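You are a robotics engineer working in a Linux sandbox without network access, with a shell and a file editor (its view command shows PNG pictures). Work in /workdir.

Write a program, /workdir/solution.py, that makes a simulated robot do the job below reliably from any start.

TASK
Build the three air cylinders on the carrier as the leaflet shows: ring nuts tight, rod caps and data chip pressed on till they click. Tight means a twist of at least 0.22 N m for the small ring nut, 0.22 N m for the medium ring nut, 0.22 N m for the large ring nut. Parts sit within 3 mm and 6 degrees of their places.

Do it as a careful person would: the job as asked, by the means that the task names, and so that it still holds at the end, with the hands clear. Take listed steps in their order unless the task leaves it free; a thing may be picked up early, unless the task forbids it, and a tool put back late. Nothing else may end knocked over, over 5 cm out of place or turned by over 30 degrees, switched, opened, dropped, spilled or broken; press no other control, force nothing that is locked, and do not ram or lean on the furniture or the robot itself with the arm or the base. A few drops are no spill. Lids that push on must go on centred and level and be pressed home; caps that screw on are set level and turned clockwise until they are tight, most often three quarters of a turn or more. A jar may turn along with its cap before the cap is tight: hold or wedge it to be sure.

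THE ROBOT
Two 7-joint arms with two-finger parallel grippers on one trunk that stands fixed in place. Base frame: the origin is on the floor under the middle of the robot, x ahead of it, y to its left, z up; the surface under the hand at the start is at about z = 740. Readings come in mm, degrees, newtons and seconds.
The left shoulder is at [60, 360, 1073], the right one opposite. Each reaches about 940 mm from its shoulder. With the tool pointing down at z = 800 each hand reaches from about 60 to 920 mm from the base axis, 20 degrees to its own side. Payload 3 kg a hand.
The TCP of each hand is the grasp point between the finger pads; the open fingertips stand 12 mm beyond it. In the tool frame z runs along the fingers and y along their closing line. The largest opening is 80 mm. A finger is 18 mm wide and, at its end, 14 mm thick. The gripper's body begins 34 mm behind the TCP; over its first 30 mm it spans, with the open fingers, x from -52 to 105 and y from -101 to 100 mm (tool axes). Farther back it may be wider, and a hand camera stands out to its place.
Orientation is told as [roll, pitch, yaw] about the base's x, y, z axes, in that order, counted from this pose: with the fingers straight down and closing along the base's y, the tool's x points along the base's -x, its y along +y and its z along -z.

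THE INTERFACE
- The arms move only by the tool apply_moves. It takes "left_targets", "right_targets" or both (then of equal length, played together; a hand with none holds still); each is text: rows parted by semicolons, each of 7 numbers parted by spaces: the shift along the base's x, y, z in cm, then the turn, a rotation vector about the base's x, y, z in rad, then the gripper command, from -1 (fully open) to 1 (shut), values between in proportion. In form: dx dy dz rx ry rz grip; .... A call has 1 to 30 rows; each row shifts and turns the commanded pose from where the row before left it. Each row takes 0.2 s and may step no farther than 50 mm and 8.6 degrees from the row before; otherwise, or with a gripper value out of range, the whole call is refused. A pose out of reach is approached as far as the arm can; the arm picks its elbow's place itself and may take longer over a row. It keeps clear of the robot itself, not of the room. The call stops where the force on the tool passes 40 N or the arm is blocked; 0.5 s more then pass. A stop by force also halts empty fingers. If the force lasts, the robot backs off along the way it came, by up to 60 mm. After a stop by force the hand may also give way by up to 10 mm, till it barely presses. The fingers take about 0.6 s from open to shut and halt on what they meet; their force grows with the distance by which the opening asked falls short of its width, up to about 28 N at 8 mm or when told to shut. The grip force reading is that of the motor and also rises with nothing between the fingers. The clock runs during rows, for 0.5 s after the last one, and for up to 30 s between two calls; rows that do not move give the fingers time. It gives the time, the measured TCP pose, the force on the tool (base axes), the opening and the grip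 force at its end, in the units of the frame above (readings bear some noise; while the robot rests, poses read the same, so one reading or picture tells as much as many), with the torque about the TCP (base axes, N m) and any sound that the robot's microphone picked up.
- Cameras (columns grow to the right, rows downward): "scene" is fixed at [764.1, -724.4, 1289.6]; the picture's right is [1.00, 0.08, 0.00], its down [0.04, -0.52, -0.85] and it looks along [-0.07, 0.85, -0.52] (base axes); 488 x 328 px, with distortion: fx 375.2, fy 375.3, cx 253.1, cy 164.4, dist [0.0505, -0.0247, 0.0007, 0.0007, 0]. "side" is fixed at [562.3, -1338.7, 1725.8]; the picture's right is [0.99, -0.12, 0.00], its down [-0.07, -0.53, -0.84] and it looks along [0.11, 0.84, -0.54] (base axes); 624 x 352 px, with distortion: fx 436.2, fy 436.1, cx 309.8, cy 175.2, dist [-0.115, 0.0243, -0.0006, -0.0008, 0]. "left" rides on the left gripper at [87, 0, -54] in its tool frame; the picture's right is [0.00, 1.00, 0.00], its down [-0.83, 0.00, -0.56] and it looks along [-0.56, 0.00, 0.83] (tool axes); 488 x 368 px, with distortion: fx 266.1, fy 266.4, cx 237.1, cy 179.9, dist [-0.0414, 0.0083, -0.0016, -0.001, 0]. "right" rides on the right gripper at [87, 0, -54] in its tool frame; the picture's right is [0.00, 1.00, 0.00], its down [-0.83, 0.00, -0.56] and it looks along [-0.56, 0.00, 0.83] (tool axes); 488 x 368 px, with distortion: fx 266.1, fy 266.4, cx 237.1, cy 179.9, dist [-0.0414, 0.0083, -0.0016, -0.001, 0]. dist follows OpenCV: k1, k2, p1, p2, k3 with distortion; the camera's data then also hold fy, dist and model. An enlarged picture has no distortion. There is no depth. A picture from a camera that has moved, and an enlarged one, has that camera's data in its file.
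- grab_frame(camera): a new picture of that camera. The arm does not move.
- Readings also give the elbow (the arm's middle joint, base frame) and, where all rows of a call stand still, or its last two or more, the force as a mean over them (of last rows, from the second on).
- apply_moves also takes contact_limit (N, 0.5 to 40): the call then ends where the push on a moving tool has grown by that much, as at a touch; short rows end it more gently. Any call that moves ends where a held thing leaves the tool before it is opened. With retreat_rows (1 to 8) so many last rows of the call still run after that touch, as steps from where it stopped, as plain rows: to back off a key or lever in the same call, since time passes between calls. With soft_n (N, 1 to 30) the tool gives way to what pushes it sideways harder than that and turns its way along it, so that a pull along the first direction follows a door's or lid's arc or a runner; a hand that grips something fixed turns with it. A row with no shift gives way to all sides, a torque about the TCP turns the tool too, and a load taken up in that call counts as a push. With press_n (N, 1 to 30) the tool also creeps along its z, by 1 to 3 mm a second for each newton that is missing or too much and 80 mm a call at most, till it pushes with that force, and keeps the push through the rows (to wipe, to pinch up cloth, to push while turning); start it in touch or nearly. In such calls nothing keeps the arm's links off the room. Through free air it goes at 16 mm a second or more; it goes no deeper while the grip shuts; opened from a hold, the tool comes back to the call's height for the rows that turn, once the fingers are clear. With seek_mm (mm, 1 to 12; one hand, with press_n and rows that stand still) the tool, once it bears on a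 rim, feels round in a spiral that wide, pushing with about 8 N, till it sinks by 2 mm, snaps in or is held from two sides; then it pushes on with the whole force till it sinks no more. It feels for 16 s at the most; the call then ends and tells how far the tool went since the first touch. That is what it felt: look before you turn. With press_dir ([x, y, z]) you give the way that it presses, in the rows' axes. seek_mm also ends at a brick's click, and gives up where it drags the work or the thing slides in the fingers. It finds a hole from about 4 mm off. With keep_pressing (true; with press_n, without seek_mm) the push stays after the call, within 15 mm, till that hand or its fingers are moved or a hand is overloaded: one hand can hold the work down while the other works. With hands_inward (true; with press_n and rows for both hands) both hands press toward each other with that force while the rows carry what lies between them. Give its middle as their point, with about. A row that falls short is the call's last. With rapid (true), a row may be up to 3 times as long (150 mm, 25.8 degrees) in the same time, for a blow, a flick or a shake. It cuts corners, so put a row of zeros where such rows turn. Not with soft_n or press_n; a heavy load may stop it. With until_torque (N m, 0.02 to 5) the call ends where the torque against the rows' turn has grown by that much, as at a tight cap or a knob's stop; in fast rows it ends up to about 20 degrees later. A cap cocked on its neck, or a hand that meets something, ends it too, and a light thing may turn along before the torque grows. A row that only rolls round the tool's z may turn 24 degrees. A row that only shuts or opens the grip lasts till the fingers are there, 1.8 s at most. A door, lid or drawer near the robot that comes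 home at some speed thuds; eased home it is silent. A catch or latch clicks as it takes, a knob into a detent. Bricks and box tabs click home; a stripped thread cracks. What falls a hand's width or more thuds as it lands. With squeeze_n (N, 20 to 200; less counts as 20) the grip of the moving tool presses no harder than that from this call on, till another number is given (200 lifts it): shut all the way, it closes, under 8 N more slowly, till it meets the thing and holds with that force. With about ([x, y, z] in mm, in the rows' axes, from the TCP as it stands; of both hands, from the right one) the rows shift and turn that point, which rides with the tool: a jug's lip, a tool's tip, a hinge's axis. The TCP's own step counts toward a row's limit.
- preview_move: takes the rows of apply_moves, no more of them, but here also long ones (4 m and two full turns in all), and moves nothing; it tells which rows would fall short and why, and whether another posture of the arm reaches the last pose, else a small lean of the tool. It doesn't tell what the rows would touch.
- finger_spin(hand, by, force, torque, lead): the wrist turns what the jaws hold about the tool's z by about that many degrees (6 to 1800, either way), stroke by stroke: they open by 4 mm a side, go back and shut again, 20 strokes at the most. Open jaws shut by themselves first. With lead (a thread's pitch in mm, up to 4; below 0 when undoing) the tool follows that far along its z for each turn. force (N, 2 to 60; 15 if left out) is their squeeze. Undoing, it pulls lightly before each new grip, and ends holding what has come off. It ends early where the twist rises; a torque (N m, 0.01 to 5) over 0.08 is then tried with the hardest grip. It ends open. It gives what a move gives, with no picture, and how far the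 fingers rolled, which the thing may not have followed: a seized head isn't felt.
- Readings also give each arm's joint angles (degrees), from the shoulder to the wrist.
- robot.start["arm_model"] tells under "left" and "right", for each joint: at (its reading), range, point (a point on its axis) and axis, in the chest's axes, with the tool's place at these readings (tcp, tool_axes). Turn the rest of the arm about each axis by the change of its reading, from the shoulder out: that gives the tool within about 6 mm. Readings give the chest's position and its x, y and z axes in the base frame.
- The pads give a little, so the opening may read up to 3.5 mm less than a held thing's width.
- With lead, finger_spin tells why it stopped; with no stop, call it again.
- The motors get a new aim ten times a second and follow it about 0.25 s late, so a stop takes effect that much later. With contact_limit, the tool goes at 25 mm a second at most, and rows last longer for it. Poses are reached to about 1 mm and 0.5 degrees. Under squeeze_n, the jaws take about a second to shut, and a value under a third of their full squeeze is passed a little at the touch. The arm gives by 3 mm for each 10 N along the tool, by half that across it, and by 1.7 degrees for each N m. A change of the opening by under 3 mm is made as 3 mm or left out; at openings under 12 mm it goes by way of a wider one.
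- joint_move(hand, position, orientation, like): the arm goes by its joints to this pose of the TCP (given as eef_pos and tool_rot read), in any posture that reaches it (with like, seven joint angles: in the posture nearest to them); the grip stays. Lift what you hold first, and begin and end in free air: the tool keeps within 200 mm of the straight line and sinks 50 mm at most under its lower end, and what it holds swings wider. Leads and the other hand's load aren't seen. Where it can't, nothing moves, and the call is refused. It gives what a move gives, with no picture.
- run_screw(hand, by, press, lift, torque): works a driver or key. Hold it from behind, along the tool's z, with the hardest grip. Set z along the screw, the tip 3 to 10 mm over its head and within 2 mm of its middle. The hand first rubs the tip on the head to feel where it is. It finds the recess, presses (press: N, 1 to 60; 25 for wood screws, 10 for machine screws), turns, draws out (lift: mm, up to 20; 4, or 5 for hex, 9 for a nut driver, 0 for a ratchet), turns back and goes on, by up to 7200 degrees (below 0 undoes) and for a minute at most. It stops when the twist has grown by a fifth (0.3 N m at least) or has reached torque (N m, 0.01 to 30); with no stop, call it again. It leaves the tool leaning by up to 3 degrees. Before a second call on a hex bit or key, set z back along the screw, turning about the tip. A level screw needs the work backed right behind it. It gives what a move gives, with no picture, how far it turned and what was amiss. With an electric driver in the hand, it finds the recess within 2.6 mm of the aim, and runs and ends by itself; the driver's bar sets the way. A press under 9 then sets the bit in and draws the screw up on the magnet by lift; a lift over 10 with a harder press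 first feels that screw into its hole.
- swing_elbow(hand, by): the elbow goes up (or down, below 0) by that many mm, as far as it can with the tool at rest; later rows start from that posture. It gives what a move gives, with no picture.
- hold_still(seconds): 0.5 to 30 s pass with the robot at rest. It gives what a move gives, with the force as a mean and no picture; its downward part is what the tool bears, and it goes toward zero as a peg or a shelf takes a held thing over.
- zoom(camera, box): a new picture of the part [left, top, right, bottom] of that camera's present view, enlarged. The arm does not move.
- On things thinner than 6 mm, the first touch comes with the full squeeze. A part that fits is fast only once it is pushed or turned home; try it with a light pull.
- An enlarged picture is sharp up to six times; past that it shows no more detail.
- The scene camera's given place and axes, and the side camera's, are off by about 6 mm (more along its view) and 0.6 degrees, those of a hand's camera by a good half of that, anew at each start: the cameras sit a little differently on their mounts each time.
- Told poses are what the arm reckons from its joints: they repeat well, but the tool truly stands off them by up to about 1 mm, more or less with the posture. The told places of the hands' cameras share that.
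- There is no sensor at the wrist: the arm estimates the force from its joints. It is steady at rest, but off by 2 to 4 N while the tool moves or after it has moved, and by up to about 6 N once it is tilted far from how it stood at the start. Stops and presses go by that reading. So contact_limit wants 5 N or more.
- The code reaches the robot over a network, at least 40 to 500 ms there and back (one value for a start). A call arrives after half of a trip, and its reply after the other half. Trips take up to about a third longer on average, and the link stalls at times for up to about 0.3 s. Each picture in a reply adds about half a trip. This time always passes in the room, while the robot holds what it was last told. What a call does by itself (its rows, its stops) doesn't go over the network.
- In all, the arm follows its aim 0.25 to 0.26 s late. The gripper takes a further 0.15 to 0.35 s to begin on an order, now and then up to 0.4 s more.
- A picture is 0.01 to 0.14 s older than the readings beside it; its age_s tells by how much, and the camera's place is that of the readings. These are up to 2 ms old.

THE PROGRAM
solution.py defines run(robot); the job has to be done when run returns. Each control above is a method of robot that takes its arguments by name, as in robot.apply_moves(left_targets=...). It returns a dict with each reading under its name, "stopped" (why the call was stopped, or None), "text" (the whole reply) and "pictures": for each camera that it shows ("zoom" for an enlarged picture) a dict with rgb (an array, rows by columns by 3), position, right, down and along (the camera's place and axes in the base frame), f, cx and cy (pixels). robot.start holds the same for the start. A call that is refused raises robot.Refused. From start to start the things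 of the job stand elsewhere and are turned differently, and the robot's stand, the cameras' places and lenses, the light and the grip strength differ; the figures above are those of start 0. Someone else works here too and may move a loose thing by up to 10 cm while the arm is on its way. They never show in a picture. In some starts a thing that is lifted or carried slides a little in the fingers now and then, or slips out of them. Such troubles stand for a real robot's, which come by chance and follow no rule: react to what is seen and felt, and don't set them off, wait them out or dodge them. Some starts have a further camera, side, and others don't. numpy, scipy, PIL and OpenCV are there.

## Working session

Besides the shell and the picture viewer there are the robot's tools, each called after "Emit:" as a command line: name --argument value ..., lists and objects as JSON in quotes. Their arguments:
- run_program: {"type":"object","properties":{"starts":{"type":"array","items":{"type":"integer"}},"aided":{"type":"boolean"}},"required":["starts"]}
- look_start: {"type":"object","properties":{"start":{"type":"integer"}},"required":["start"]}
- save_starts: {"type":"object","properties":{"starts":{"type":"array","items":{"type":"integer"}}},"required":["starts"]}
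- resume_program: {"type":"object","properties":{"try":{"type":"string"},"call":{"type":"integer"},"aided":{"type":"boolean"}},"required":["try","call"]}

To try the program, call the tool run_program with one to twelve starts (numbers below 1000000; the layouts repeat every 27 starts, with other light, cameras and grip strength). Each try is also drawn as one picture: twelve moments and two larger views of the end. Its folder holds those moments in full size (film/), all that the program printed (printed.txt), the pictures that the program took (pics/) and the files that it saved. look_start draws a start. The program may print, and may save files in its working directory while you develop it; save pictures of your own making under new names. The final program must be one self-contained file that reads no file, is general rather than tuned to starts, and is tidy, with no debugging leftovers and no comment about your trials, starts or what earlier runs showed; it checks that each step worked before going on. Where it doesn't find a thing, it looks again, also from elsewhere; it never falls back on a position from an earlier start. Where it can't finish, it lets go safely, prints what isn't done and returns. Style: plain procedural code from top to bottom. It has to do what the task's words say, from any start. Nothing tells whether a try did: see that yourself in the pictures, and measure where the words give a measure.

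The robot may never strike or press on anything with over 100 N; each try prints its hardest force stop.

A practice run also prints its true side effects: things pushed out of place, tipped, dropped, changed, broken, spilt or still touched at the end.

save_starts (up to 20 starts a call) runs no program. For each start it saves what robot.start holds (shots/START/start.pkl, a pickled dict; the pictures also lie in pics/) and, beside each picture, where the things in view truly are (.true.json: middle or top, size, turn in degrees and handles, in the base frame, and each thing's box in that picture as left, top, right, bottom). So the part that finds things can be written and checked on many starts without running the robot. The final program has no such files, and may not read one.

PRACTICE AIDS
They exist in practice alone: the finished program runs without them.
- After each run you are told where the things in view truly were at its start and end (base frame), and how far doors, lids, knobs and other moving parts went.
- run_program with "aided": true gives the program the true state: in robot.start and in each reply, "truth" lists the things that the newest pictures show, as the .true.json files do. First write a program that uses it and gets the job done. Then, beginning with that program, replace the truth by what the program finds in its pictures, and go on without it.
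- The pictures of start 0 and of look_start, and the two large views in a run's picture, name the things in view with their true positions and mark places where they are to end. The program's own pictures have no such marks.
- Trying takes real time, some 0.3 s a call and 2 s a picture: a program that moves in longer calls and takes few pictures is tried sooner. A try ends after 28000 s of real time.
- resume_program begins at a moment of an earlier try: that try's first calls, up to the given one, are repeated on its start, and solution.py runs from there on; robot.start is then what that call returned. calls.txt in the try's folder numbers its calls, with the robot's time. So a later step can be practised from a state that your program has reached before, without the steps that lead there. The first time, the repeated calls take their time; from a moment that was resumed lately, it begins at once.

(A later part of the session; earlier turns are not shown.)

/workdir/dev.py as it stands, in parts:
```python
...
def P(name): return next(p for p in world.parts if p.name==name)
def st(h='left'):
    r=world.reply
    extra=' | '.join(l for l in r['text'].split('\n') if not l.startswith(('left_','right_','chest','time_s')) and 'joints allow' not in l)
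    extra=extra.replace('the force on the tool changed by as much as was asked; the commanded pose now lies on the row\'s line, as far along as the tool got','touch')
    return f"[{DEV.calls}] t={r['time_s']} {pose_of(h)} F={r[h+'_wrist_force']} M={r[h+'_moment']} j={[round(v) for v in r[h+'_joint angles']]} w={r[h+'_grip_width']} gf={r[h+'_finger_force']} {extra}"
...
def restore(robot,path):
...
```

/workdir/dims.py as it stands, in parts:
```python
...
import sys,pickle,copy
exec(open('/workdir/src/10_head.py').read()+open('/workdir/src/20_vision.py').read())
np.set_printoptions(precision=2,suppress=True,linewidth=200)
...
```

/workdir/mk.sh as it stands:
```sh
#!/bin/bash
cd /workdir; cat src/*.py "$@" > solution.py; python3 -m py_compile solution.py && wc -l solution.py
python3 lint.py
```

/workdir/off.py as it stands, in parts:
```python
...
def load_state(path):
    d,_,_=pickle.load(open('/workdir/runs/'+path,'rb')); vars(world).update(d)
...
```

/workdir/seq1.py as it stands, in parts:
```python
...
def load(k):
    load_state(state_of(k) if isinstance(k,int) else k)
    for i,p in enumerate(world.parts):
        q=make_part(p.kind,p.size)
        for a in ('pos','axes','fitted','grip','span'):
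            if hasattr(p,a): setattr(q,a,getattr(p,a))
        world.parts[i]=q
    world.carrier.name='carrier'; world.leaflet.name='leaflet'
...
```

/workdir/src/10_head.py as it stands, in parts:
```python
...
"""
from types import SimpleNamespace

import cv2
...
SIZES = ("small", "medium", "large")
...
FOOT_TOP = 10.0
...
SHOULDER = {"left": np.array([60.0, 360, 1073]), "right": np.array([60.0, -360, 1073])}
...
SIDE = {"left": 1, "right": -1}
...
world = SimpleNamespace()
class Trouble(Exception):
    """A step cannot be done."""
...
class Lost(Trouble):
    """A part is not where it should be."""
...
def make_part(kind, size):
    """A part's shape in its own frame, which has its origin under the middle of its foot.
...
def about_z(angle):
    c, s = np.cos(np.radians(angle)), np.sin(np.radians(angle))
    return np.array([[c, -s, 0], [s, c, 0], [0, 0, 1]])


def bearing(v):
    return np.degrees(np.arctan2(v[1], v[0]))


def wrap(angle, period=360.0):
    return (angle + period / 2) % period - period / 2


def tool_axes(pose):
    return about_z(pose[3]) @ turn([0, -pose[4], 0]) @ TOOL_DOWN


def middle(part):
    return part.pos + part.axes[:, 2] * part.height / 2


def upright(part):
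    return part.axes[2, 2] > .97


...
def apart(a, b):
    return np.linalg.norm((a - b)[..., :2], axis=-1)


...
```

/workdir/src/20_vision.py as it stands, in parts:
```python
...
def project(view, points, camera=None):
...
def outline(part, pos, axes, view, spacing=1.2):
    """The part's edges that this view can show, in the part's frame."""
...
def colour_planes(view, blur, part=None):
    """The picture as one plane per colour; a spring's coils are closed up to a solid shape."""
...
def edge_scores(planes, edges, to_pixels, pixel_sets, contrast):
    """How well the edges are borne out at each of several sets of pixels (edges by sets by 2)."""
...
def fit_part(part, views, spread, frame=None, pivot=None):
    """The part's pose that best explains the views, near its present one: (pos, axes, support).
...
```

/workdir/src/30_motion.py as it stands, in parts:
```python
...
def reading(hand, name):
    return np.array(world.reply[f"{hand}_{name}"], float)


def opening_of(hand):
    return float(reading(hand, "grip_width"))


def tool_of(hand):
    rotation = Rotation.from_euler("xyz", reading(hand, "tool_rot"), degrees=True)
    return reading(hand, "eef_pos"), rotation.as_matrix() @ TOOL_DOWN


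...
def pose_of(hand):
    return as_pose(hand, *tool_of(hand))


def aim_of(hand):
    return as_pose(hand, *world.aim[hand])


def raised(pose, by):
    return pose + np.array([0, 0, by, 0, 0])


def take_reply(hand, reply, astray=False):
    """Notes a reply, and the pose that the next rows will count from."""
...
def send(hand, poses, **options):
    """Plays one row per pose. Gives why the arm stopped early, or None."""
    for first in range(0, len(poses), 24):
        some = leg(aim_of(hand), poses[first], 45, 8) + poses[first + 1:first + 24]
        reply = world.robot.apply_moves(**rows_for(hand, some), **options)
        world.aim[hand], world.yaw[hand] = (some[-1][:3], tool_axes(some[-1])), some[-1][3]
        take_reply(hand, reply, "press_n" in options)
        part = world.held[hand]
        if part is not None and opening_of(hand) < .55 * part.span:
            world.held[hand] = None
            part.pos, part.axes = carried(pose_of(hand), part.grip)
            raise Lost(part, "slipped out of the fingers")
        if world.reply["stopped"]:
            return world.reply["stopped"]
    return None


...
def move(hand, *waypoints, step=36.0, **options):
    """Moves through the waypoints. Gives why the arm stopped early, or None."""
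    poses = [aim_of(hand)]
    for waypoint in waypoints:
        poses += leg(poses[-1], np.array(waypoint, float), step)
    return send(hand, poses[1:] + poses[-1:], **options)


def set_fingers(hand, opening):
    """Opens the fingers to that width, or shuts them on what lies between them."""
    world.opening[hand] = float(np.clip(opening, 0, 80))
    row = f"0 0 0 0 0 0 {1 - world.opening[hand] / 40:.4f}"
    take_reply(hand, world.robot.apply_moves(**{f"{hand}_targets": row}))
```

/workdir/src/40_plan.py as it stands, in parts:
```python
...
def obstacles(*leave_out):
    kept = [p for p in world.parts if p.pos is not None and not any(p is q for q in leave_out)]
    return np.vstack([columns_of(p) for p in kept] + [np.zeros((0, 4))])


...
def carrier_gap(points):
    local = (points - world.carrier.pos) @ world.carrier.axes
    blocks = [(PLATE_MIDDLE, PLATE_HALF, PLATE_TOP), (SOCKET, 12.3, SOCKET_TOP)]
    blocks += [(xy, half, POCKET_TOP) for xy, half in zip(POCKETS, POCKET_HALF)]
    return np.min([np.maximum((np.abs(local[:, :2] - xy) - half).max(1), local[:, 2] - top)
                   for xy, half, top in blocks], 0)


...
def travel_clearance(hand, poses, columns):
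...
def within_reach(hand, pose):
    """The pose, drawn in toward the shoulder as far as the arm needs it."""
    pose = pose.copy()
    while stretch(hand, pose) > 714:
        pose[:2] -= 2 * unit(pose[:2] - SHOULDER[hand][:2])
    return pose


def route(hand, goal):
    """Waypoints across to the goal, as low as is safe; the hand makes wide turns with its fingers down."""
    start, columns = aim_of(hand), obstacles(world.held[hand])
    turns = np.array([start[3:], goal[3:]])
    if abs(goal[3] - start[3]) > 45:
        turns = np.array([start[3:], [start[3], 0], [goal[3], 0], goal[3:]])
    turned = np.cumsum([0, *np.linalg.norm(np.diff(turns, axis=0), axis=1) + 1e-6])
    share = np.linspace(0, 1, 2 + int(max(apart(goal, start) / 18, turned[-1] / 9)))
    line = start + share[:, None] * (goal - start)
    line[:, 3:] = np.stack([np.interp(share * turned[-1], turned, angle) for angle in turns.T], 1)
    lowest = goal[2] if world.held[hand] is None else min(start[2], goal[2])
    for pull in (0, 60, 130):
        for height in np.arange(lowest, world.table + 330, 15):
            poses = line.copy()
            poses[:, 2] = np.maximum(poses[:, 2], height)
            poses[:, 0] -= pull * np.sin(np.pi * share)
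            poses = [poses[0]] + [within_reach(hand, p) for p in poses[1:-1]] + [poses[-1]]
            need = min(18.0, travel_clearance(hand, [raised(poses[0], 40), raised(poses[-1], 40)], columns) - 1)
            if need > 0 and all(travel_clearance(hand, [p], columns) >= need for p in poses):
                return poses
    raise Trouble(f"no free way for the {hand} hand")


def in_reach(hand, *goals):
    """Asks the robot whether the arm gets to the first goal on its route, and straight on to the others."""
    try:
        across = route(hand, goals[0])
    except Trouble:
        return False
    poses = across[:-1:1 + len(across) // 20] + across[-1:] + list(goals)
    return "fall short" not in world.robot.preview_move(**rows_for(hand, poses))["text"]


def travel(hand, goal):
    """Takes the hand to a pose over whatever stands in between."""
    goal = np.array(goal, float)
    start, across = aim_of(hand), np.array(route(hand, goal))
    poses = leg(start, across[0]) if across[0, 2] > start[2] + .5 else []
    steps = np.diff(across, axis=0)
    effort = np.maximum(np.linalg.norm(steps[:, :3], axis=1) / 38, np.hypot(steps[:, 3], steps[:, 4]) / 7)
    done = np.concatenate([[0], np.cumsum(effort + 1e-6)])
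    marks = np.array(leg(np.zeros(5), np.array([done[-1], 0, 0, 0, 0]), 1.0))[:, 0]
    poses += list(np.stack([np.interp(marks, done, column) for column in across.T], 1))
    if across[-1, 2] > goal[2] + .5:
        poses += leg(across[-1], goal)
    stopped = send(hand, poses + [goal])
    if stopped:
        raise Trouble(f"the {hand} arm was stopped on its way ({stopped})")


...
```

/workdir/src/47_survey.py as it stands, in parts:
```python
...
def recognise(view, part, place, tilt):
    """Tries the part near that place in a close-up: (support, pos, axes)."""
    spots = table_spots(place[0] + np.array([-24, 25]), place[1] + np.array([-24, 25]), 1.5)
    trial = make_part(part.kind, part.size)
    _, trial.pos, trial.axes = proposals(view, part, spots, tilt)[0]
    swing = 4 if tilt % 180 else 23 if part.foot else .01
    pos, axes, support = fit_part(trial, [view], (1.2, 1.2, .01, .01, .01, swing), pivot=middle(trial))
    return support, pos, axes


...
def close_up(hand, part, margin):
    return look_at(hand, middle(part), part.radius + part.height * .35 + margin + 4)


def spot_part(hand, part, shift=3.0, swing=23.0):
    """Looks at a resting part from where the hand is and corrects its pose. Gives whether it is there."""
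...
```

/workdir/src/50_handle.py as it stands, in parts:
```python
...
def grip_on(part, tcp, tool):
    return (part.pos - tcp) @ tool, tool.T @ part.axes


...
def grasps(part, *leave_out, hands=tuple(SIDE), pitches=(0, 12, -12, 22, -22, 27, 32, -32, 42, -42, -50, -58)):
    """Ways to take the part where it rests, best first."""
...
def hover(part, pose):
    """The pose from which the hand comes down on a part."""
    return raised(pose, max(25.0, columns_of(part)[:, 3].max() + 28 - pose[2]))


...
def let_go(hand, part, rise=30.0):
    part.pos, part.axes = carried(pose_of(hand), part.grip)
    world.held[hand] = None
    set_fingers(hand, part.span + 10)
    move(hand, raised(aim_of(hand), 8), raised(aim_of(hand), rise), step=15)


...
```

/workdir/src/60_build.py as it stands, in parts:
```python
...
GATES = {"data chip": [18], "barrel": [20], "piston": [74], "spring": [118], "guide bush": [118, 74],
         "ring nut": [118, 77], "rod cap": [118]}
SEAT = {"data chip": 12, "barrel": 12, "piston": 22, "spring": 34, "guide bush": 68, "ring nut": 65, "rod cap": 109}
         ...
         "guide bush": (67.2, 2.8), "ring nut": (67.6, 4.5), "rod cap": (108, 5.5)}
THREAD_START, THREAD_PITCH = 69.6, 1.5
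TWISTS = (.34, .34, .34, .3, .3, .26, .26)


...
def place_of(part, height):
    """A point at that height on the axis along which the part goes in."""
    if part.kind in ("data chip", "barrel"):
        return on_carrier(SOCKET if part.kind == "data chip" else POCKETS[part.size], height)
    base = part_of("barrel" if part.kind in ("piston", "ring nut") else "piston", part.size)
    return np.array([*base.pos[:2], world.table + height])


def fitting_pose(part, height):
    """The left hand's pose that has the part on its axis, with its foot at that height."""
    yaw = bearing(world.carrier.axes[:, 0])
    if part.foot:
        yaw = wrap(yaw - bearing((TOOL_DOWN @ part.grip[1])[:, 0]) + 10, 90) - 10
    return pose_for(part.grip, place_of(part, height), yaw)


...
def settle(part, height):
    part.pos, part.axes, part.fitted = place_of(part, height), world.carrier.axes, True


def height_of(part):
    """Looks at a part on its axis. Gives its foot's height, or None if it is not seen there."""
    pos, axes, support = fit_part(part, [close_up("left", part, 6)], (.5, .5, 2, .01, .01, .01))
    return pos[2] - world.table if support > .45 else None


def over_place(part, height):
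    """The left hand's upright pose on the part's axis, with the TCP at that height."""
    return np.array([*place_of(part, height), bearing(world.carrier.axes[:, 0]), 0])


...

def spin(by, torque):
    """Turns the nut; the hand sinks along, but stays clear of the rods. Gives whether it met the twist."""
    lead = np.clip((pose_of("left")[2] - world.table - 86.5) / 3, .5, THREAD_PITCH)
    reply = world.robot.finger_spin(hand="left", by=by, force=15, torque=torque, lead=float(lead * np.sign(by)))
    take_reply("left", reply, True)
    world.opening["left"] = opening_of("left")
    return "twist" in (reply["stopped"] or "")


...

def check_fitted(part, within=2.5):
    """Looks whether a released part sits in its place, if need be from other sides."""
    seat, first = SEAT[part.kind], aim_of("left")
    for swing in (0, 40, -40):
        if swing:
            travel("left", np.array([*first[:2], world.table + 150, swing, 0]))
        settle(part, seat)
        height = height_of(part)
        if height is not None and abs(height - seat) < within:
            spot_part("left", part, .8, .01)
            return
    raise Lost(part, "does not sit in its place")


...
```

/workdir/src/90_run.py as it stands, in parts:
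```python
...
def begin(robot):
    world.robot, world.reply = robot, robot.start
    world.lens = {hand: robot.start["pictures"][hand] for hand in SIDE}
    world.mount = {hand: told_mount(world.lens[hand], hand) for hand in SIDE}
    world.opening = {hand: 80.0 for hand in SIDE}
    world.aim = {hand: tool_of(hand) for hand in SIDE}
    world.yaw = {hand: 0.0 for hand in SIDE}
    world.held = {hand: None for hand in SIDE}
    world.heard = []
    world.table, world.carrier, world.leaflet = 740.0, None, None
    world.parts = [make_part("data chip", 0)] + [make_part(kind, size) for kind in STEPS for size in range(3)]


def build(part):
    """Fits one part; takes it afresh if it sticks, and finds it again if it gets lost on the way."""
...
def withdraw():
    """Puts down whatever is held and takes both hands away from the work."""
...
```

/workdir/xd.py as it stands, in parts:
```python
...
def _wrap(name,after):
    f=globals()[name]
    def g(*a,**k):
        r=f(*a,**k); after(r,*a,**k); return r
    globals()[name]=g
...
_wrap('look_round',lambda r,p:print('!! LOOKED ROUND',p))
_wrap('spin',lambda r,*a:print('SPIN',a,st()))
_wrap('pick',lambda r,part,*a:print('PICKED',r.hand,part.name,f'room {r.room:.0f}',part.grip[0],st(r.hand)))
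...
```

```bash
cd /workdir && f=$(grep -l "LOST small ring nut .764.04" runs/028_*/log.txt); echo $f; n=$(grep -n "LOST small ring nut" $f | cut -d: -f1); sed -n "$((n-8)),$((n+30))p" $f | cut -c1-260
```

```text
runs/028_start23/log.txt
SET right small ring nut [689.27 -74.   739.7 ]
   fit 95 small ring nut sup=0.96 pos=[688.43 -73.63 739.7 ] d=[-0.83  0.37 -0.  ] tilt=[ 0. -0.] yaw=-176.4
   fit 96 small ring nut sup=0.78 pos=[689.62 -73.88 739.7 ] d=[ 1.09 -0.4   0.  ] tilt=[ 0. -0.] yaw=-176.4
!  [343] stopped in row 5 (left hand): the held thing left the tool; the commanded pose is now the measured one []
   fit 97 small ring nut (held) sup=0.21 pos=[688.44 -73.47 752.53] d=[-1.11  0.53 -2.07] tilt=[-0.    0.04] yaw=-176.4
   fit 98 small ring nut (held) sup=0.99 pos=[688.47 -73.46 739.73] d=[ -1.08   0.54 -14.87] tilt=[ 0.67 -0.46] yaw=-176.4
PICKED left small ring nut room 30 [ 0.49  0.13 35.97] [344] t=508.1 [688.6 -73.7 775.7 -34.3   0.4] F=[-1.2, 1.5, -1.3] M=[0.05, -0.07, -0.08] j=[27, 63, 12, 64, -14, 54, 6] w=29.9 gf=0.1 stopped in row 5 (left hand): the held thing left the tool; the command
the small ring nut slipped out of the fingers; looking for it
!!! LOST small ring nut [764.04 241.63 870.33] [345] t=513.3 [763.9 241.5 906.3  -0.2   1. ] F=[-1.2, 1.6, 0.0] M=[-0.14, -0.09, -0.05] j=[6, 39, 4, 87, -4, 54, 11] w=0.0 gf=28.9  [345] t=513.3 [ 470.4 -499.7 1019.1    0.2    0.1] F=[0.3, -0.9, -1.6] M=[0.14, 
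== state lost345 at call 345
   T {'name': 'small ring nut', 'centre': [690.0, -74.0, 748.0], 'size': [42.0, 42.0, 16.0], 'yaw': -80.0, 'tilt': 0, 'foot_top_z': [740.0, 756.0]}
   fit 99 small ring nut sup=0.00 pos=[849.  124.4 739.7] d=[ 0.  -1.6  0. ] tilt=[0. 0.] yaw=157.9
   fit 100 small ring nut sup=0.21 pos=[843.73 136.9  760.4 ] d=[0.71 0.49 0.  ] tilt=[-22.97 -52.49] yaw=-113.6
   fit 101 small ring nut sup=0.16 pos=[851.09 139.96 755.7 ] d=[2.09 0.46 0.  ] tilt=[ 0. -0.] yaw=-19.6
   fit 102 small rod cap sup=0.00 pos=[833.9 131.2 739.7] d=[-1.6 -0.8  0. ] tilt=[0. 0.] yaw=158.0
   fit 103 small rod cap sup=0.00 pos=[832.95 123.06 748.66] d=[-0.88 -1.05  0.  ] tilt=[16.51 54.87] yaw=73.3
   fit 104 small rod cap sup=0.00 pos=[832.4 132.  756.7] d=[-1.6  0.   0. ] tilt=[-0.  0.] yaw=-22.1
   fit 105 small ring nut sup=0.00 pos=[839.52 231.16 739.7 ] d=[-0.48 -0.34 -0.  ] tilt=[ 0. -0.] yaw=178.6
   fit 106 small ring nut sup=0.39 pos=[822.48 234.32 760.4 ] d=[ 0.3  -1.18 -0.  ] tilt=[-1.64 57.27] yaw=91.6
   fit 107 small ring nut sup=0.27 pos=[802.49 242.45 755.7 ] d=[-0.01 -1.05 -0.  ] tilt=[ 0. -0.] yaw=1.4
   fit 108 small rod cap sup=0.00 pos=[817.5 246.5 739.7] d=[0. 0. 0.] tilt=[0. 0.] yaw=-178.0
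   fit 109 small rod cap sup=0.00 pos=[821.76 247.92 748.66] d=[0. 0. 0.] tilt=[-48.93 -29.81] yaw=-148.6
   fit 110 small rod cap sup=0.00 pos=[814.5 245.  756.7] d=[0. 0. 0.] tilt=[-0. -0.] yaw=1.7
   fit 111 small ring nut sup=0.00 pos=[858.7 -13.7 739.7] d=[-0.8  0.8  0. ] tilt=[0. 0.] yaw=138.6
   fit 112 small ring nut sup=0.25 pos=[834.1   -1.31 760.4 ] d=[-0.88 -0.62  0.  ] tilt=[28.1  49.93] yaw=61.0
   fit 113 small ring nut sup=0.00 pos=[849.2  -12.31 755.7 ] d=[-1.3  -0.81 -0.  ] tilt=[-0.  0.] yaw=-42.0
   fit 114 small rod cap sup=0.00 pos=[835.5   6.5 739.7] d=[0. 0. 0.] tilt=[0. 0.] yaw=138.6
   fit 115 small rod cap sup=0.00 pos=[833.04   1.02 748.66] d=[0. 0. 0.] tilt=[-3.63 57.18] yaw=93.6
   fit 116 small rod cap sup=0.00 pos=[834.    8.  756.7] d=[0. 0. 0.] tilt=[-0.  0.] yaw=-41.4
   fit 117 small ring nut sup=0.00 pos=[801.9  75.4 739.7] d=[-1.6 -1.6  0. ] tilt=[0. 0.] yaw=145.1
   fit 118 small ring nut sup=0.13 pos=[807.59  66.57 760.4 ] d=[-1.87 -2.19 -0.  ] tilt=[40.38 40.64] yaw=-134.8
   fit 119 small ring nut sup=0.07 pos=[827.03  71.92 755.7 ] d=[ 1.03 -0.58  0.  ] tilt=[-0. -0.] yaw=-33.2
   fit 120 small rod cap sup=0.00 pos=[813.2  74.  739.7] d=[-0.8  0.   0. ] tilt=[0. 0.] yaw=145.8
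   fit 121 small rod cap sup=0.00 pos=[836.71  43.71 748.66] d=[-0.8 -0.8  0. ] tilt=[43.73 37.02] yaw=40.2
   fit 122 small rod cap sup=0.00 pos=[810.9  75.5 756.7] d=[-1.6  0.   0. ] tilt=[-0.  0.] yaw=-34.2
   fit 123 small ring nut sup=0.00 pos=[855.2 -12.3 739.7] d=[-0.8 -0.8  0. ] tilt=[0. 0.] yaw=138.6
   fit 124 small ring nut sup=0.26 pos=[833.98  -1.18 760.4 ] d=[-0.5 -0.5  0. ] tilt=[28.09 49.94] yaw=60.7
   fit 125 small ring nut sup=0.00 pos=[848.98 -12.19 755.7 ] d=[-1.02 -0.69 -0.  ] tilt=[0. 0.] yaw=-42.0
   fit 126 small rod cap sup=0.00 pos=[835.    6.5 739.7] d=[0. 0. 0.] tilt=[0. 0.] yaw=138.5
```

```bash
cd /workdir && python3 - <<'EOF'
import re
def sub(path,old,new):
    s=open(path).read(); assert s.count(old)==1,(path,old,s.count(old)); open(path,'w').write(s.replace(old,new))
# --- slips
sub('src/30_motion.py','''        if part is not None and opening_of(hand) < .55 * part.span:
            world.held[hand] = None
''','''        if part is not None and ("left the tool" in (reply["stopped"] or "") or opening_of(hand) < part.span - 5):
            world.held[hand], world.opening[hand] = None, min(80.0, part.span + 10)
''')
# --- nuts
s=open('src/60_build.py').read()
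a,b=s.index('def spin('),s.index('def check_fitted(')
s=s[:a]+'''def straddle(part, height):
    """Sets the open fingers round the nut at that height, coming round the way that tightens it."""
    pose = over_place(part, max(height + part.hold, OVER_RODS))
    world.held["left"] = None
    set_fingers("left", part.span + 10)
    move("left", raised(aim_of("left"), 5), pose + [0, 0, 5, 12, 0])
    move("left", pose, step=3, contact_limit=8)


def spin(by, **options):
    """Turns the nut with light fingers while the hand sinks along. Gives whether the nut resisted."""
    lead = np.clip((pose_of("left")[2] - world.table - OVER_RODS) / 3, .5, THREAD_PITCH) * np.sign(by)
    take_reply("left", world.robot.finger_spin(hand="left", by=by, force=15, lead=float(lead), **options), True)
    world.held["left"], world.opening["left"] = None, opening_of("left")
    world.yaw["left"] = bearing(world.aim["left"][0] - SHOULDER["left"]) + reading("left", "joint angles")[6]
    return "twist" in (world.reply["stopped"] or "")


def wrench(part):
    """Turns the nut on in small steps with the full grip. Gives the greatest twist that it bore."""
    idle = peak = reading("left", "moment")[2]
    set_fingers("left", 0)
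    for _ in range(20):
        send("left", [aim_of("left") - [0, 0, 0, 2, 0]])
        peak = max(peak, reading("left", "moment")[2])
        if peak > idle + FIRM_TWIST:
            break
    set_fingers("left", part.span + 10)
    return peak - max(idle, reading("left", "moment")[2])


def tighten(part):
    """Runs the nut down to its seat and turns it until it bears well over the twist that is asked for."""
    seat, height = SEAT[part.kind], THREAD_START
    for enough in ENOUGH_TWIST:
        if world.held["left"] is None or abs(pose_of("left")[4]) > 1.5 or pose_of("left")[2] < world.table + 88:
            straddle(part, height)
        resisted = spin(min(round(360 * max(height - seat, .5) / THREAD_PITCH) + 150, 1500))
        settle(part, seat + 1)
        height = height_of(part)
        if height is None:
            raise Lost(part, "is not on its thread")
        if height < seat + 2.5:
            straddle(part, seat)
            if wrench(part) > enough:
                return let_go("left", part, 22)
        elif resisted:
            spin(-360, torque=.5)
    raise Trouble(f"the {part.name} does not get tight")


'''+s[b:]
s=s.replace('''THREAD_START, THREAD_PITCH = 69.6, 1.5
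TWISTS = (.34, .34, .34, .3, .3, .26, .26)
''','''THREAD_START, THREAD_PITCH, OVER_RODS = 69.6, 1.5, 86.7
# The twist (N m) that a nut is turned to, and the least that is accepted at each further go.
FIRM_TWIST, ENOUGH_TWIST = .38, (.3, .3, .3, .27, .27, .24, .24)
''')
open('src/60_build.py','w').write(s)
EOF
ls runs/028_start16/fits/*.pkl | head -40; grep -n "medium barrel" runs/028_start16/log.txt | cut -c1-200 | head -30
```

```text
runs/028_start16/fits/015.pkl
runs/028_start16/fits/016.pkl
runs/028_start16/fits/017.pkl
runs/028_start16/fits/018.pkl
runs/028_start16/fits/019.pkl
runs/028_start16/fits/020.pkl
runs/028_start16/fits/021.pkl
runs/028_start16/fits/022.pkl
runs/028_start16/fits/023.pkl
runs/028_start16/fits/025.pkl
runs/028_start16/fits/026.pkl
runs/028_start16/fits/027.pkl
runs/028_start16/fits/028.pkl
runs/028_start16/fits/029.pkl
runs/028_start16/fits/030.pkl
runs/028_start16/fits/031.pkl
runs/028_start16/fits/032.pkl
runs/028_start16/fits/070.pkl
runs/028_start16/fits/071.pkl
runs/028_start16/fits/073.pkl
runs/028_start16/fits/082.pkl
runs/028_start16/fits/083.pkl
runs/028_start16/fits/088.pkl
runs/028_start16/fits/089.pkl
runs/028_start16/fits/112.pkl
runs/028_start16/fits/113.pkl
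runs/028_start16/fits/133.pkl
32:   fit 15 medium barrel sup=0.61 pos=[864.45 -13.08 739.93] d=[-0.82 -0.21  0.  ] tilt=[-0. -0.] yaw=-161.8
33:   fit 16 medium barrel sup=0.63 pos=[863.11 -14.26 739.93] d=[-1.55 -0.68  0.  ] tilt=[ 0. -0.] yaw=-161.8
34:   fit 17 medium barrel (held) sup=0.60 pos=[861.94 -14.5  755.54] d=[-0.88 -0.44  0.01] tilt=[0.46 0.09] yaw=-162.0
35:   fit 18 medium barrel (held) sup=0.54 pos=[864.  -12.9 756.3] d=[1.19 1.16 0.77] tilt=[-1.59 -1.17] yaw=-162.8
36:PICKED right medium barrel room 17 [29.23 -0.02 44.07] [109] t=180.2 [863.3  -13.8  808.4   23.35  31.9 ] F=[-0.5, 0.0, -0.4] M=[0.04, -0.02, -0.04] j=[22, 73, 2, 51, -4, 24, 2] w=38.8 gf=36.3 
37:   fit 19 medium barrel (held) sup=0.60 pos=[ 606.7  -181.38  752.57] d=[-0.1  -0.26 -0.06] tilt=[0.28 0.06] yaw=-107.0
38:   fit 20 medium barrel (held) sup=0.51 pos=[ 606.22 -176.59  753.49] d=[-0.58  4.53  0.86] tilt=[ 1.06 -2.9 ] yaw=-109.9
40:SET right medium barrel [ 606.86 -180.08  739.92]
41:   fit 21 medium barrel sup=0.67 pos=[ 606.42 -179.35  739.92] d=[-0.44  0.74 -0.  ] tilt=[ 0. -0.] yaw=-122.8
42:   fit 22 medium barrel sup=0.67 pos=[ 606.59 -179.67  739.92] d=[ 0.12 -0.38  0.  ] tilt=[ 0. -0.] yaw=-123.5
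43:   fit 23 medium barrel (held) sup=0.70 pos=[ 605.67 -178.37  755.44] d=[-1.02  0.9   0.41] tilt=[ 0.4  -0.43] yaw=-124.7
44:   fit 24 medium barrel (held) sup=0.74 pos=[ 605.29 -178.16  755.6 ] d=[-1.41  1.12  0.58] tilt=[ 0.58 -0.5 ] yaw=-125.4
45:PICKED left medium barrel room 30 [ 0.2  -0.31 56.76] [126] t=218.6 [ 606.1 -178.5  812.2  -44.4   -0.2] F=[0.4, -1.0, 0.6] M=[0.09, -0.03, 0.1] j=[29, 63, 26, 63, -27, 60, 11] w=38.8 gf=36.5 
46:   fit 25 medium barrel (held) sup=0.65 pos=[764.85 160.43 771.57] d=[ 0.53 -0.13 -0.17] tilt=[ 0.34 -0.21] yaw=-89.3
47:   fit 26 medium barrel (held) sup=0.67 pos=[764.81 160.44 771.58] d=[ 0.5  -0.12 -0.16] tilt=[ 0.36 -0.22] yaw=-89.1
48:LINED medium barrel [-0.4   0.59 24.85] [-0.35 -0.35 56.93] [129] t=227.8 [765.2 160.7 821.7 -10.   -0.4] F=[-0.1, 0.1, 0.4] M=[-0.01, 0.03, 0.04] j=[0, 53, 21, 78, -21, 53, 16] w=38.8 gf=37.6 
52:   fit 27 medium barrel (held) sup=0.67 pos=[764.68 159.62 771.84] d=[-0.29  0.14  0.07] tilt=[0.23 0.11] yaw=-91.1
53:   fit 28 medium barrel (held) sup=0.67 pos=[764.69 159.58 771.83] d=[-0.28  0.1   0.06] tilt=[0.23 0.15] yaw=-91.5
54:LINED medium barrel [-0.9   0.04 24.62] [-0.04 -0.26 56.86] [136] t=238.6 [764.5 160.1 821.4  -8.5   0.1] F=[0.2, 0.2, -0.4] M=[-0.06, -0.06, -0.03] j=[1, 53, 20, 79, -20, 52, 18] w=38.8 gf=36.7 
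58:   fit 29 medium barrel (held) sup=0.66 pos=[764.17 159.86 771.35] d=[-0.15  0.09  0.01] tilt=[ 0.8  -0.21] yaw=-89.8
59:   fit 30 medium barrel (held) sup=0.39 pos=[755.02 160.31 773.65] d=[-9.3   0.54  2.31] tilt=[ 6.39 -0.86] yaw=-89.7
60:LINED medium barrel [-1.14  0.38 24.63] [ 0.12 -0.19 56.85] [142] t=248.2 [764.7 160.3 821.4  -9.   -0.2] F=[-1.7, -0.1, -0.4] M=[0.08, -0.35, 0.09] j=[1, 53, 20, 78, -20, 53, 17] w=38.8 gf=37.0 
66:   fit 31 medium barrel (held) sup=0.66 pos=[767.53 160.69 772.56] d=[ 2.47 -0.17  0.41] tilt=[-0.79 -0.8 ] yaw=-88.4
67:   fit 32 medium barrel (held) sup=0.66 pos=[767.85 160.6  772.46] d=[ 2.79 -0.26  0.31] tilt=[-0.91 -0.74] yaw=-87.6
68:LINED medium barrel [-0.98 -0.13 24.33] [-2.34  0.02 56.43] [149] t=276.0 [762.5 160.  820.7 -10.4  -0.3] F=[0.7, -0.9, 0.4] M=[0.1, 0.01, 0.05] j=[2, 52, 19, 79, -19, 52, 16] w=38.4 gf=35.2 
74:the medium barrel does not go in; taking it afresh
75:   fit 33 medium barrel (held) sup=0.73 pos=[605.62 181.79 753.86] d=[-0.96  0.96  0.08] tilt=[-0.43 -0.51] yaw=-118.6
76:   fit 34 medium barrel (held) sup=0.73 pos=[605.57 181.79 753.89] d=[-1.01  0.97  0.1 ] tilt=[-0.4 -0.5] yaw=-119.1
78:SET left medium barrel [606.08 180.98 739.92]
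79:   fit 35 medium barrel sup=0.80 pos=[607.18 180.81 739.92] d=[ 1.1  -0.17 -0.  ] tilt=[-0. -0.] yaw=-142.8
```

```bash
cd /workdir && cat off.py && python3 - <<'EOF'
def sub(path,old,new):
    s=open(path).read(); assert s.count(old)==1,(path,old,s.count(old)); open(path,'w').write(s.replace(old,new))
open('src/20_vision.py','a').write('''
''') if False else None
s=open('src/20_vision.py').read().rstrip('\n')+'''


def foot_score(part, axes, view, planes):
    """How well the view bears out a barrel's square foot, were it turned so."""
    def to_pixels(points):
        return project(view, part.pos + points @ axes.T)

    edges = outline(part, part.pos, axes, view)
    edges = edges[edges[:, 2] <= FOOT_TOP]
    return edge_scores(planes, edges, to_pixels, to_pixels(edges[:, :3])[:, None], 12)[0] if len(edges) > 9 else 0.0


def fit_resting(part, view, shift):
    """Like fit_part, for a part at rest that may have been shifted and turned."""
    trial, swing = copy(part), 4 if abs(part.axes[2, 2]) < .97 else .01
    if part.foot and upright(part):
        trial.foot = 0.0
        trial.pos = fit_part(trial, [view], (shift, shift, .01, .01, .01, .01))[0]
        trial.foot, planes, shift, swing = part.foot, colour_planes(view, 2.0), .8, 1.5
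        trial.axes = max((about_z(yaw) @ part.axes for yaw in sorted(range(-45, 45, 3), key=abs)),
                         key=lambda axes: foot_score(trial, axes, view, planes))
    return fit_part(trial, [view], (shift, shift, .01, .01, .01, swing), pivot=middle(trial))


'''
open('src/20_vision.py','w').write(s)
sub('src/10_head.py','from types import SimpleNamespace\n','from copy import copy\nfrom types import SimpleNamespace\n')
sub('src/47_survey.py','''    swing = 4 if tilt % 180 else 23 if part.foot else .01
    pos, axes, support = fit_part(trial, [view], (1.2, 1.2, .01, .01, .01, swing), pivot=middle(trial))
    return support, pos, axes
''','''    pos, axes, support = fit_resting(trial, view, 1.2)
    return support, pos, axes
''')
EOF
grep -n "spot_part(" src/*.py
```

```text
import sys,pickle,json,glob,copy,time
exec(''.join(open(f).read() for f in sorted(glob.glob('/workdir/src/*.py'))))
np.set_printoptions(precision=2,suppress=True,linewidth=200)
def load_state(path):
    d,_,_=pickle.load(open('/workdir/runs/'+path,'rb')); vars(world).update(d)
def disk_view(path,hand,opening=44.):
    j=json.load(open(path[:-4]+'.json')); j['rgb']=cv2.imread(path)[:,:,::-1].copy()
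    u,_,vt=np.linalg.svd(np.array([j['right'],j['down'],j['along']],float)); A=u@vt; e=np.array(j['position'],float)
    L=world.lens[hand]
    v=SimpleNamespace(rgb=j['rgb'],hand=hand,told=(e,A),f=np.array([j['f'],j.get('fy',j['f'])]),dist=j.get('dist'),centre=np.array([j['cx'],j['cy']])-.5,opening=opening)
    v.tool=A.T@L.told[1]@L.tool; v.tcp=e+A.T@L.told[1]@(L.tcp-L.told[0])
    v.eye,v.axes=mounted(v,world.mount[hand]); return v
def draw(view,pts,col=(0,255,0),im=None,scale=1):
    if im is None: im=cv2.resize(np.ascontiguousarray(view.rgb[:,:,::-1]),None,fx=scale,fy=scale,interpolation=cv2.INTER_CUBIC)
    for u,v in (project(view,pts)+.5)*scale-.5: cv2.circle(im,(int(u*16),int(v*16)),12,col,-1,cv2.LINE_AA,4)
    return im
src/47_survey.py:147:def spot_part(hand, part, shift=3.0, swing=23.0):
src/47_survey.py:166:        if part.pos is not None and apart(part.pos, place) < 150 and not spot_part(hand, part):
src/50_handle.py:138:    if not spot_part(hand, part):
src/50_handle.py:150:    spot_part(hand, part, .8, 1.5)
src/60_build.py:193:            spot_part("left", part, .8, .01)
```

```bash
cd /workdir && python3 - <<'EOF'
def sub(path,old,new):
    s=open(path).read(); assert s.count(old)==1,(path,old,s.count(old)); open(path,'w').write(s.replace(old,new))
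sub('src/47_survey.py','''def spot_part(hand, part, shift=3.0, swing=23.0):
    """Looks at a resting part from where the hand is and corrects its pose. Gives whether it is there."""
    swing = min(swing, 4) if abs(part.axes[2, 2]) < .97 else swing if part.foot else .01
    view = close_up(hand, part, 2.5 * shift)
    pos, axes, support = fit_part(part, [view], (shift, shift, .01, .01, .01, swing), pivot=middle(part))
''','''def spot_part(hand, part, shift=3.0):
    """Looks at a resting part from where the hand is and corrects its pose. Gives whether it is there."""
    pos, axes, support = fit_resting(part, close_up(hand, part, 2.5 * shift), shift)
''')
sub('src/50_handle.py','spot_part(hand, part, .8, 1.5)','spot_part(hand, part, .8)')
sub('src/60_build.py','spot_part("left", part, .8, .01)','spot_part("left", part, .8)')
EOF
cat > yaw1.py <<'EOF'
exec(open('/workdir/off.py').read())
import os
for f in sorted(glob.glob('runs/0[12]8_start*/fits/*.pkl')):
    part,views,spread,frame,pivot,parts,res=pickle.load(open(f,'rb'))
    if part.kind!='barrel' or frame is not None or part.fitted or part.axes[2,2]<.97 or res[2]<.45: continue
    load_state(f.split('runs/')[1].split('/fits')[0]+'/state_survey.pkl'); world.parts=parts
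    q=make_part(part.kind,part.size); q.pos,q.axes=part.pos,part.axes
    v=SimpleNamespace(**views[0]); t=time.time()
    pos,axes,sup=fit_resting(q,v,spread[0]); t=time.time()-t
    q.pos=pos; pl=colour_planes(v,2.)
    sc=np.array([foot_score(q,about_z(a)@axes,v,pl) for a in range(-45,45,3)])
    print(f,part.name,f'old {res[2]:.2f} {wrap(bearing(res[1][:,0]),90):.1f} new {sup:.2f} {wrap(bearing(axes[:,0]),90):.1f} d={pos-res[0]} t={t:.1f} peak {sc.max():.2f} rest {np.r_[sc[:11],sc[20:]].max():.2f}')
EOF
python3 yaw1.py
```

```text
runs/018_start1/fits/024.pkl large barrel old 0.65 7.2 new 0.66 7.2 d=[-0.02  0.01 -0.  ] t=0.4 peak 0.61 rest 0.20
runs/018_start13/fits/018.pkl medium barrel old 0.68 0.6 new 0.68 0.6 d=[-0.    0.01 -0.  ] t=0.3 peak 0.59 rest 0.27
runs/018_start5/fits/013.pkl medium barrel old 0.60 22.2 new 0.77 43.3 d=[ 0.39  0.13 -0.  ] t=0.3 peak 0.56 rest 0.26
runs/018_start5/fits/014.pkl medium barrel old 0.54 23.1 new 0.68 43.5 d=[ 0.16  0.05 -0.  ] t=0.3 peak 0.51 rest 0.25
runs/028_start15/fits/014.pkl medium barrel old 0.59 8.1 new 0.58 8.0 d=[0.02 0.01 0.  ] t=0.3 peak 0.57 rest 0.28
runs/028_start16/fits/015.pkl medium barrel old 0.61 18.2 new 0.74 -18.4 d=[-0.96 -0.29  0.  ] t=0.3 peak 0.68 rest 0.28
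runs/028_start16/fits/016.pkl medium barrel old 0.63 18.2 new 0.95 -18.5 d=[0.14 0.04 0.  ] t=0.3 peak 0.61 rest 0.28
runs/028_start16/fits/021.pkl medium barrel old 0.67 -32.8 new 0.89 36.1 d=[ 0.02  0.01 -0.  ] t=0.3 peak 0.65 rest 0.29
runs/028_start16/fits/022.pkl medium barrel old 0.67 -33.5 new 0.92 36.0 d=[-0.01  0.01  0.  ] t=0.3 peak 0.63 rest 0.27
runs/028_start20/fits/013.pkl medium barrel old 0.72 13.1 new 0.72 13.1 d=[ 0.01 -0.01 -0.  ] t=0.3 peak 0.55 rest 0.29
runs/028_start20/fits/014.pkl medium barrel old 0.61 13.4 new 0.69 13.1 d=[ 1.44  0.29 -0.  ] t=0.3 peak 0.57 rest 0.25
runs/028_start23/fits/014.pkl medium barrel old 0.70 11.8 new 0.91 -30.1 d=[-0.18 -0.06  0.  ] t=0.3 peak 0.61 rest 0.27
runs/028_start23/fits/015.pkl medium barrel old 0.58 12.3 new 0.84 -30.0 d=[-0.25 -0.05  0.  ] t=0.3 peak 0.57 rest 0.22
runs/028_start4/fits/024.pkl medium barrel old 0.70 -25.8 new 0.70 -25.8 d=[ 0.06 -0.02  0.  ] t=0.3 peak 0.59 rest 0.25
```

```bash
cd /workdir && python3 - <<'EOF'
s=open('src/40_plan.py').read()
a,b=s.index('def route('),s.index('def in_reach(')
s=s[:a]+'''def lifted_clear(hand, pose, columns, need):
    """The pose, raised until it leaves that much room; None if it never does."""
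    for lift in np.arange(0, max(world.table + 330 - pose[2], 1), 12):
        lifted = within_reach(hand, raised(pose, lift))
        if travel_clearance(hand, [lifted], columns) >= need:
            return lifted
    return None


def arch(hand, poses, columns, need):
    """The way through the poses, lifted in one gentle arch over what stands in it; None if there is none."""
    distance = apart(poses[:, None, :2], poses[:, :2])
    for _ in range(6):
        lifted = [lifted_clear(hand, pose, columns, need) for pose in poses]
        if any(pose is None for pose in lifted):
            return None
        heights = np.array(lifted)[:, 2]
        if (heights == poses[:, 2]).all():
            return np.array([poses[0], *lifted[1:-1], poses[-1]])
        heights = np.max(heights - 1.2 * np.maximum(distance - 20, 0), 1)
        poses[:, 2] = np.minimum(np.maximum.accumulate(heights), np.maximum.accumulate(heights[::-1])[::-1])
    return None


def route(hand, goal):
    """Waypoints across to the goal. A held part stays low and off the carrier; wide turns are made fingers down."""
    start, columns, holding = aim_of(hand), obstacles(world.held[hand]), world.held[hand] is not None
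    turns = np.array([start[3:], goal[3:]])
    if abs(goal[3] - start[3]) > 45:
        turns = np.array([start[3:], [start[3], 0], [goal[3], 0], goal[3:]])
    turned = np.cumsum([0, *np.linalg.norm(np.diff(turns, axis=0), axis=1) + 1e-6])
    share = np.linspace(0, 1, 2 + int(max(apart(goal, start) / 18, turned[-1] / 9)))
    line = start + share[:, None] * (goal - start)
    line[:, 3:] = np.stack([np.interp(share * turned[-1], turned, angle) for angle in turns.T], 1)
    if holding:
        slope = 1.2 * np.array([apart(line, start), apart(line, goal)])
        line[:, 2] = np.max([start[2] - slope[0], goal[2] - slope[1], 0 * share + min(start[2], goal[2])], 0)
    else:
        line[:, 2] = np.maximum(line[:, 2], goal[2])
    need = min(18.0, travel_clearance(hand, [raised(line[0], 40), raised(line[-1], 40)], columns) - 1)
    ways = []
    for pull in (0, 60, 130):
        if need > 0 and (not ways or holding and pull < apart(goal, start) / 2):
            poses = arch(hand, line - np.outer(np.sin(np.pi * share), [pull, 0, 0, 0, 0]), columns, need)
            if poses is not None:
                over = carrier_gap(poses[:, :3] * [1, 1, 0]) < 25
                ways.append((np.mean(poses[:, 2] + 100 * over) + pull / 8, poses))
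    if not ways:
        raise Trouble(f"no free way for the {hand} hand")
    return list(min(ways, key=lambda way: way[0])[1])


'''+s[b:]
open('src/40_plan.py','w').write(s)
EOF
cat seq1.py
```

```text
exec(open('/workdir/off.py').read())
import os
def state_of(k):
    for d in ('018','011','020'):
        f=f'{d}_start{k}/state_survey.pkl'
        if os.path.exists('/workdir/runs/'+f): return f
def load(k):
    load_state(state_of(k) if isinstance(k,int) else k)
    for i,p in enumerate(world.parts):
        q=make_part(p.kind,p.size)
        for a in ('pos','axes','fitted','grip','span'):
            if hasattr(p,a): setattr(q,a,getattr(p,a))
        world.parts[i]=q
    world.carrier.name='carrier'; world.leaflet.name='leaflet'
if __name__=='__main__':
  for k in [int(a) for a in sys.argv[1:]]:
    load(k); line=[]; t=time.time(); fit=[]
    for part in world.parts:
        w=grasps(part)
        if not w: line.append('NONE '+part.name)
        else:
            g=w[0]
            if g.room<8 or not g.direct: line.append(f'{part.name[0]}{part.kind.split()[-1]}:{g.hand[0]} p{g.pose[4]:.0f} w{winding(g.hand,g.pose):.0f} r{g.room:.0f} s{stretch(g.hand,g.pose):.0f}'+(f' o{g.opening-part.width:.0f}' if g.opening-part.width>16.1 else ''))
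        pose=np.array([*place_of(part,DEPTH[part.kind][0]+part.hold),0,0])
        c=obstacles(part,*[p for p in world.parts if p.fitted])
        pts=hand_points('left',pose,part.width+10); pts=pts[pts[:,2]>world.table+45]
        r=clearance(pts,c)
        if r<10: fit.append(f'{part.name} {r:.0f}')
        part.pos,part.axes,part.fitted=place_of(part,SEAT[part.kind]),world.carrier.axes,True
    print(k,f'{time.time()-t:.0f}s','; '.join(line),'| FIT',fit,flush=True)
```

```bash
cd /workdir && cat > rt1.py <<'EOF'
exec(open('/workdir/seq1.py').read().split("if __name__")[0])
for k in [int(a) for a in sys.argv[1:]]:
    load(k); world.opening={'left':40.,'right':80.}; world.yaw={'left':0.,'right':0.}; world.held={'left':None,'right':None}
    world.reply={'left_grip_width':40.}
    last=np.array([600,300,1010,0,0.])
    for part in world.parts:
        w=grasps(part)
        if w and w[0].direct:
            g=w[0]; out=[]
            for held in (0,1):
                start=last if not held else raised(g.pose,15)
                world.aim['left']=(start[:3],tool_axes(start)); world.yaw['left']=start[3]
                part.grip=grip_on(part,g.pose[:3],tool_axes(g.pose)); world.held['left']=part if held else None
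                goal=fitting_pose(part,GATES[part.kind][0]+12) if held else hover(part,g.pose)
                t=time.time(); r=np.array(route('left',goal)); t=time.time()-t
                out.append(f'{t:.1f}s '+(f'({start[0]:.0f},{start[1]:.0f}) minx {r[:,0].min():.0f} '+' '.join(f'{z-g.pose[2]:.0f}' for z in r[:,2]) if held else ''))
            print(part.name,*out); last=raised(goal,10); world.held['left']=None
        part.pos,part.axes,part.fitted=place_of(part,SEAT[part.kind]),world.carrier.axes,True
EOF
python3 rt1.py 0 9
```

```text
data chip 0.0s  0.1s (621,139) minx 621 27 27 27 39 39 39 42 42
small barrel 0.0s  0.1s (730,350) minx 730 27 39 39 39 39 39 44 44
large barrel 0.1s  0.2s (730,-55) minx 730 27 39 39 39 39 39 39 44 44
small piston 0.0s  0.4s (665,-43) minx 581 27 27 27 27 27 27 27 27 27 27 27 27 27 34 46 84 101 98
medium piston 0.0s  0.6s (574,394) minx 525 27 27 27 27 27 27 27 27 27 27 27 27 27 27 38 80 101 98
large piston 0.0s  0.5s (616,301) minx 552 27 27 27 27 27 27 27 27 27 27 27 27 27 39 81 101 98
small spring 0.1s  0.5s (734,578) minx 689 27 27 27 27 27 27 27 27 27 27 27 27 29 51 74 98 123 144 145 143
medium spring 0.1s  0.5s (611,-137) minx 549 27 51 51 51 51 51 51 51 51 51 51 51 51 51 51 54 79 117 133 142
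large spring 0.1s  0.2s (574,-81) minx 574 27 27 27 27 27 27 27 27 27 43 71 102 135 145 142
small guide bush 0.1s  0.4s (759,527) minx 632 27 27 27 27 27 27 27 27 27 27 27 39 65 97 132 145 142
medium guide bush 0.0s  0.4s (844,377) minx 766 27 31 52 74 95 116 135 143 143 143 147 147 147 145
large guide bush 0.1s  1.1s (828,453) minx 666 27 27 27 38 69 75 75 75 75 75 75 75 75 75 75 75 75 80 106 132 141 145 142
medium ring nut 0.1s  0.7s (658,551) minx 578 27 27 27 27 27 27 27 27 27 27 27 27 27 27 27 27 27 31 51 71 103 135 145 135
data chip 0.0s  0.1s (640,252) minx 640 63 63 47 42 42 42 42
small barrel 0.0s  0.2s (856,378) minx 766 27 27 27 39 39 39 39 39 39 44 44
large barrel 0.1s  0.2s (684,-53) minx 684 27 39 39 39 39 39 39 39 44 44
small piston 0.0s  0.3s (629,12) minx 560 27 27 27 27 27 27 27 27 27 27 27 27 36 79 101 98
medium piston 0.0s  0.3s (620,374) minx 620 27 27 27 27 27 39 40 61 82 99 99 99 99 101 101 101
large piston 0.0s  0.4s (583,303) minx 531 27 27 27 27 27 27 27 27 27 27 27 27 27 27 39 81 101 98
small spring 0.1s  0.2s (631,464) minx 623 27 27 27 27 27 27 27 27 27 30 54 81 109 138 145 142
medium spring 0.1s  0.2s (616,-41) minx 611 27 27 27 27 27 27 27 27 27 47 74 104 136 145 142
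large spring 0.1s  0.3s (643,-159) minx 631 27 27 27 27 27 27 27 27 27 32 56 82 110 139 145 142
small guide bush 0.1s  0.3s (701,485) minx 670 27 27 27 27 27 27 27 27 36 59 84 111 139 144 142
medium guide bush 0.1s  0.8s (777,468) minx 641 27 29 42 51 51 51 51 51 51 51 51 51 51 51 76 105 137 145 142
large guide bush 0.1s  0.8s (735,378) minx 620 27 27 27 27 27 27 27 27 27 27 27 27 27 41 69 100 134 145 142
medium ring nut 0.1s  0.7s (627,570) minx 559 27 27 27 27 27 27 27 27 27 27 27 27 27 27 27 27 27 27 27 33 43 73 105 137 145 136
large rod cap 0.1s  1.2s (815,529) minx 659 27 27 27 27 27 27 27 27 27 27 27 27 27 27 27 27 27 41 64 87 94 95 107 133 142 145 142
```

```bash
cd /workdir && python3 - <<'EOF'
def sub(path,old,new):
    s=open(path).read(); assert s.count(old)==1,(path,old,s.count(old)); open(path,'w').write(s.replace(old,new))
sub('src/40_plan.py','''                over = carrier_gap(poses[:, :3] * [1, 1, 0]) < 25
                ways.append((np.mean(poses[:, 2] + 100 * over) + pull / 8, poses))
''','''                risky = (carrier_gap(poses[:, :3] * [1, 1, 0]) < 25) | (poses[:, 0] < world.front + 50)
                ways.append((np.mean(poses[:, 2] + 100 * risky) + pull / 8, poses))
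''')
sub('src/40_plan.py','''    """Waypoints across to the goal. A held part stays low and off the carrier; wide turns are made fingers down."""
''','''    """Waypoints across to the goal; the hand makes wide turns with its fingers down.

    A held part is carried low, and as far as may be neither over the carrier nor near the table's edge.
    """
''')
sub('src/40_plan.py','''    steps = np.diff(across, axis=0)
    effort = np.maximum(np.linalg.norm(steps[:, :3], axis=1) / 38,''','''    steps, stride = np.diff(across, axis=0), 38 if world.held[hand] is None else 22
    effort = np.maximum(np.linalg.norm(steps[:, :3], axis=1) / stride,''')
sub('src/90_run.py','world.table, world.carrier, world.leaflet = 740.0, None, None','world.table, world.front, world.carrier, world.leaflet = 740.0, 500.0, None, None')
sub('xd.py',"_wrap('spin',lambda r,*a:print('SPIN',a,st()))","_wrap('spin',lambda r,*a,**k:print('SPIN',a,st()))\n_wrap('wrench',lambda r,*a,**k:print('WRENCH',round(r,2),st()))")
EOF
cat > x12.py <<'EOF'
def nut_truth(s):
    T={t['name']:t for t in world.robot.grab_frame(camera='left').get('truth',[])}
    return ' '.join(f"{n}:{T[n]['centre']} y{T[n]['yaw']} t{T[n]['tilt']}" for n in (s+' ring nut',s+' barrel') if n in T)
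_send=send
def send(hand,poses,**k):
    r=_send(hand,poses,**k)
    if len(poses)==1: print('    step',pose_of(hand)[3].round(1),world.reply['left_moment'],world.reply['left_wrist_force'],world.reply['left_grip_width'])
    return r
def job(robot):
    restore(robot,'028_start19/state_large_guide_bush.pkl')
    world.aim={h:tool_of(h) for h in SIDE}; world.yaw['left']=-220.; world.opening['left']=60.
    part=P('small ring nut'); settle(part,65)
    print(st(),nut_truth('small'))
    straddle(part,65); wrench(part); print(nut_truth('small'))
    let_go('left',part,22); check_fitted(part)
    for s in ('medium','large'):
        build(P(s+' ring nut')); print(nut_truth(s))
    for s in SIZES: build(P(s+' rod cap'))
    withdraw()
EOF
sed -i 's/^    let_go(.left.,part,22); check_fitted(part)/    move("left",raised(aim_of("left"),22)); check_fitted(part)/' x12.py
./mk.sh dev.py xd.py x12.py
```

```text
1805 solution.py
world attrs never set: set()
```

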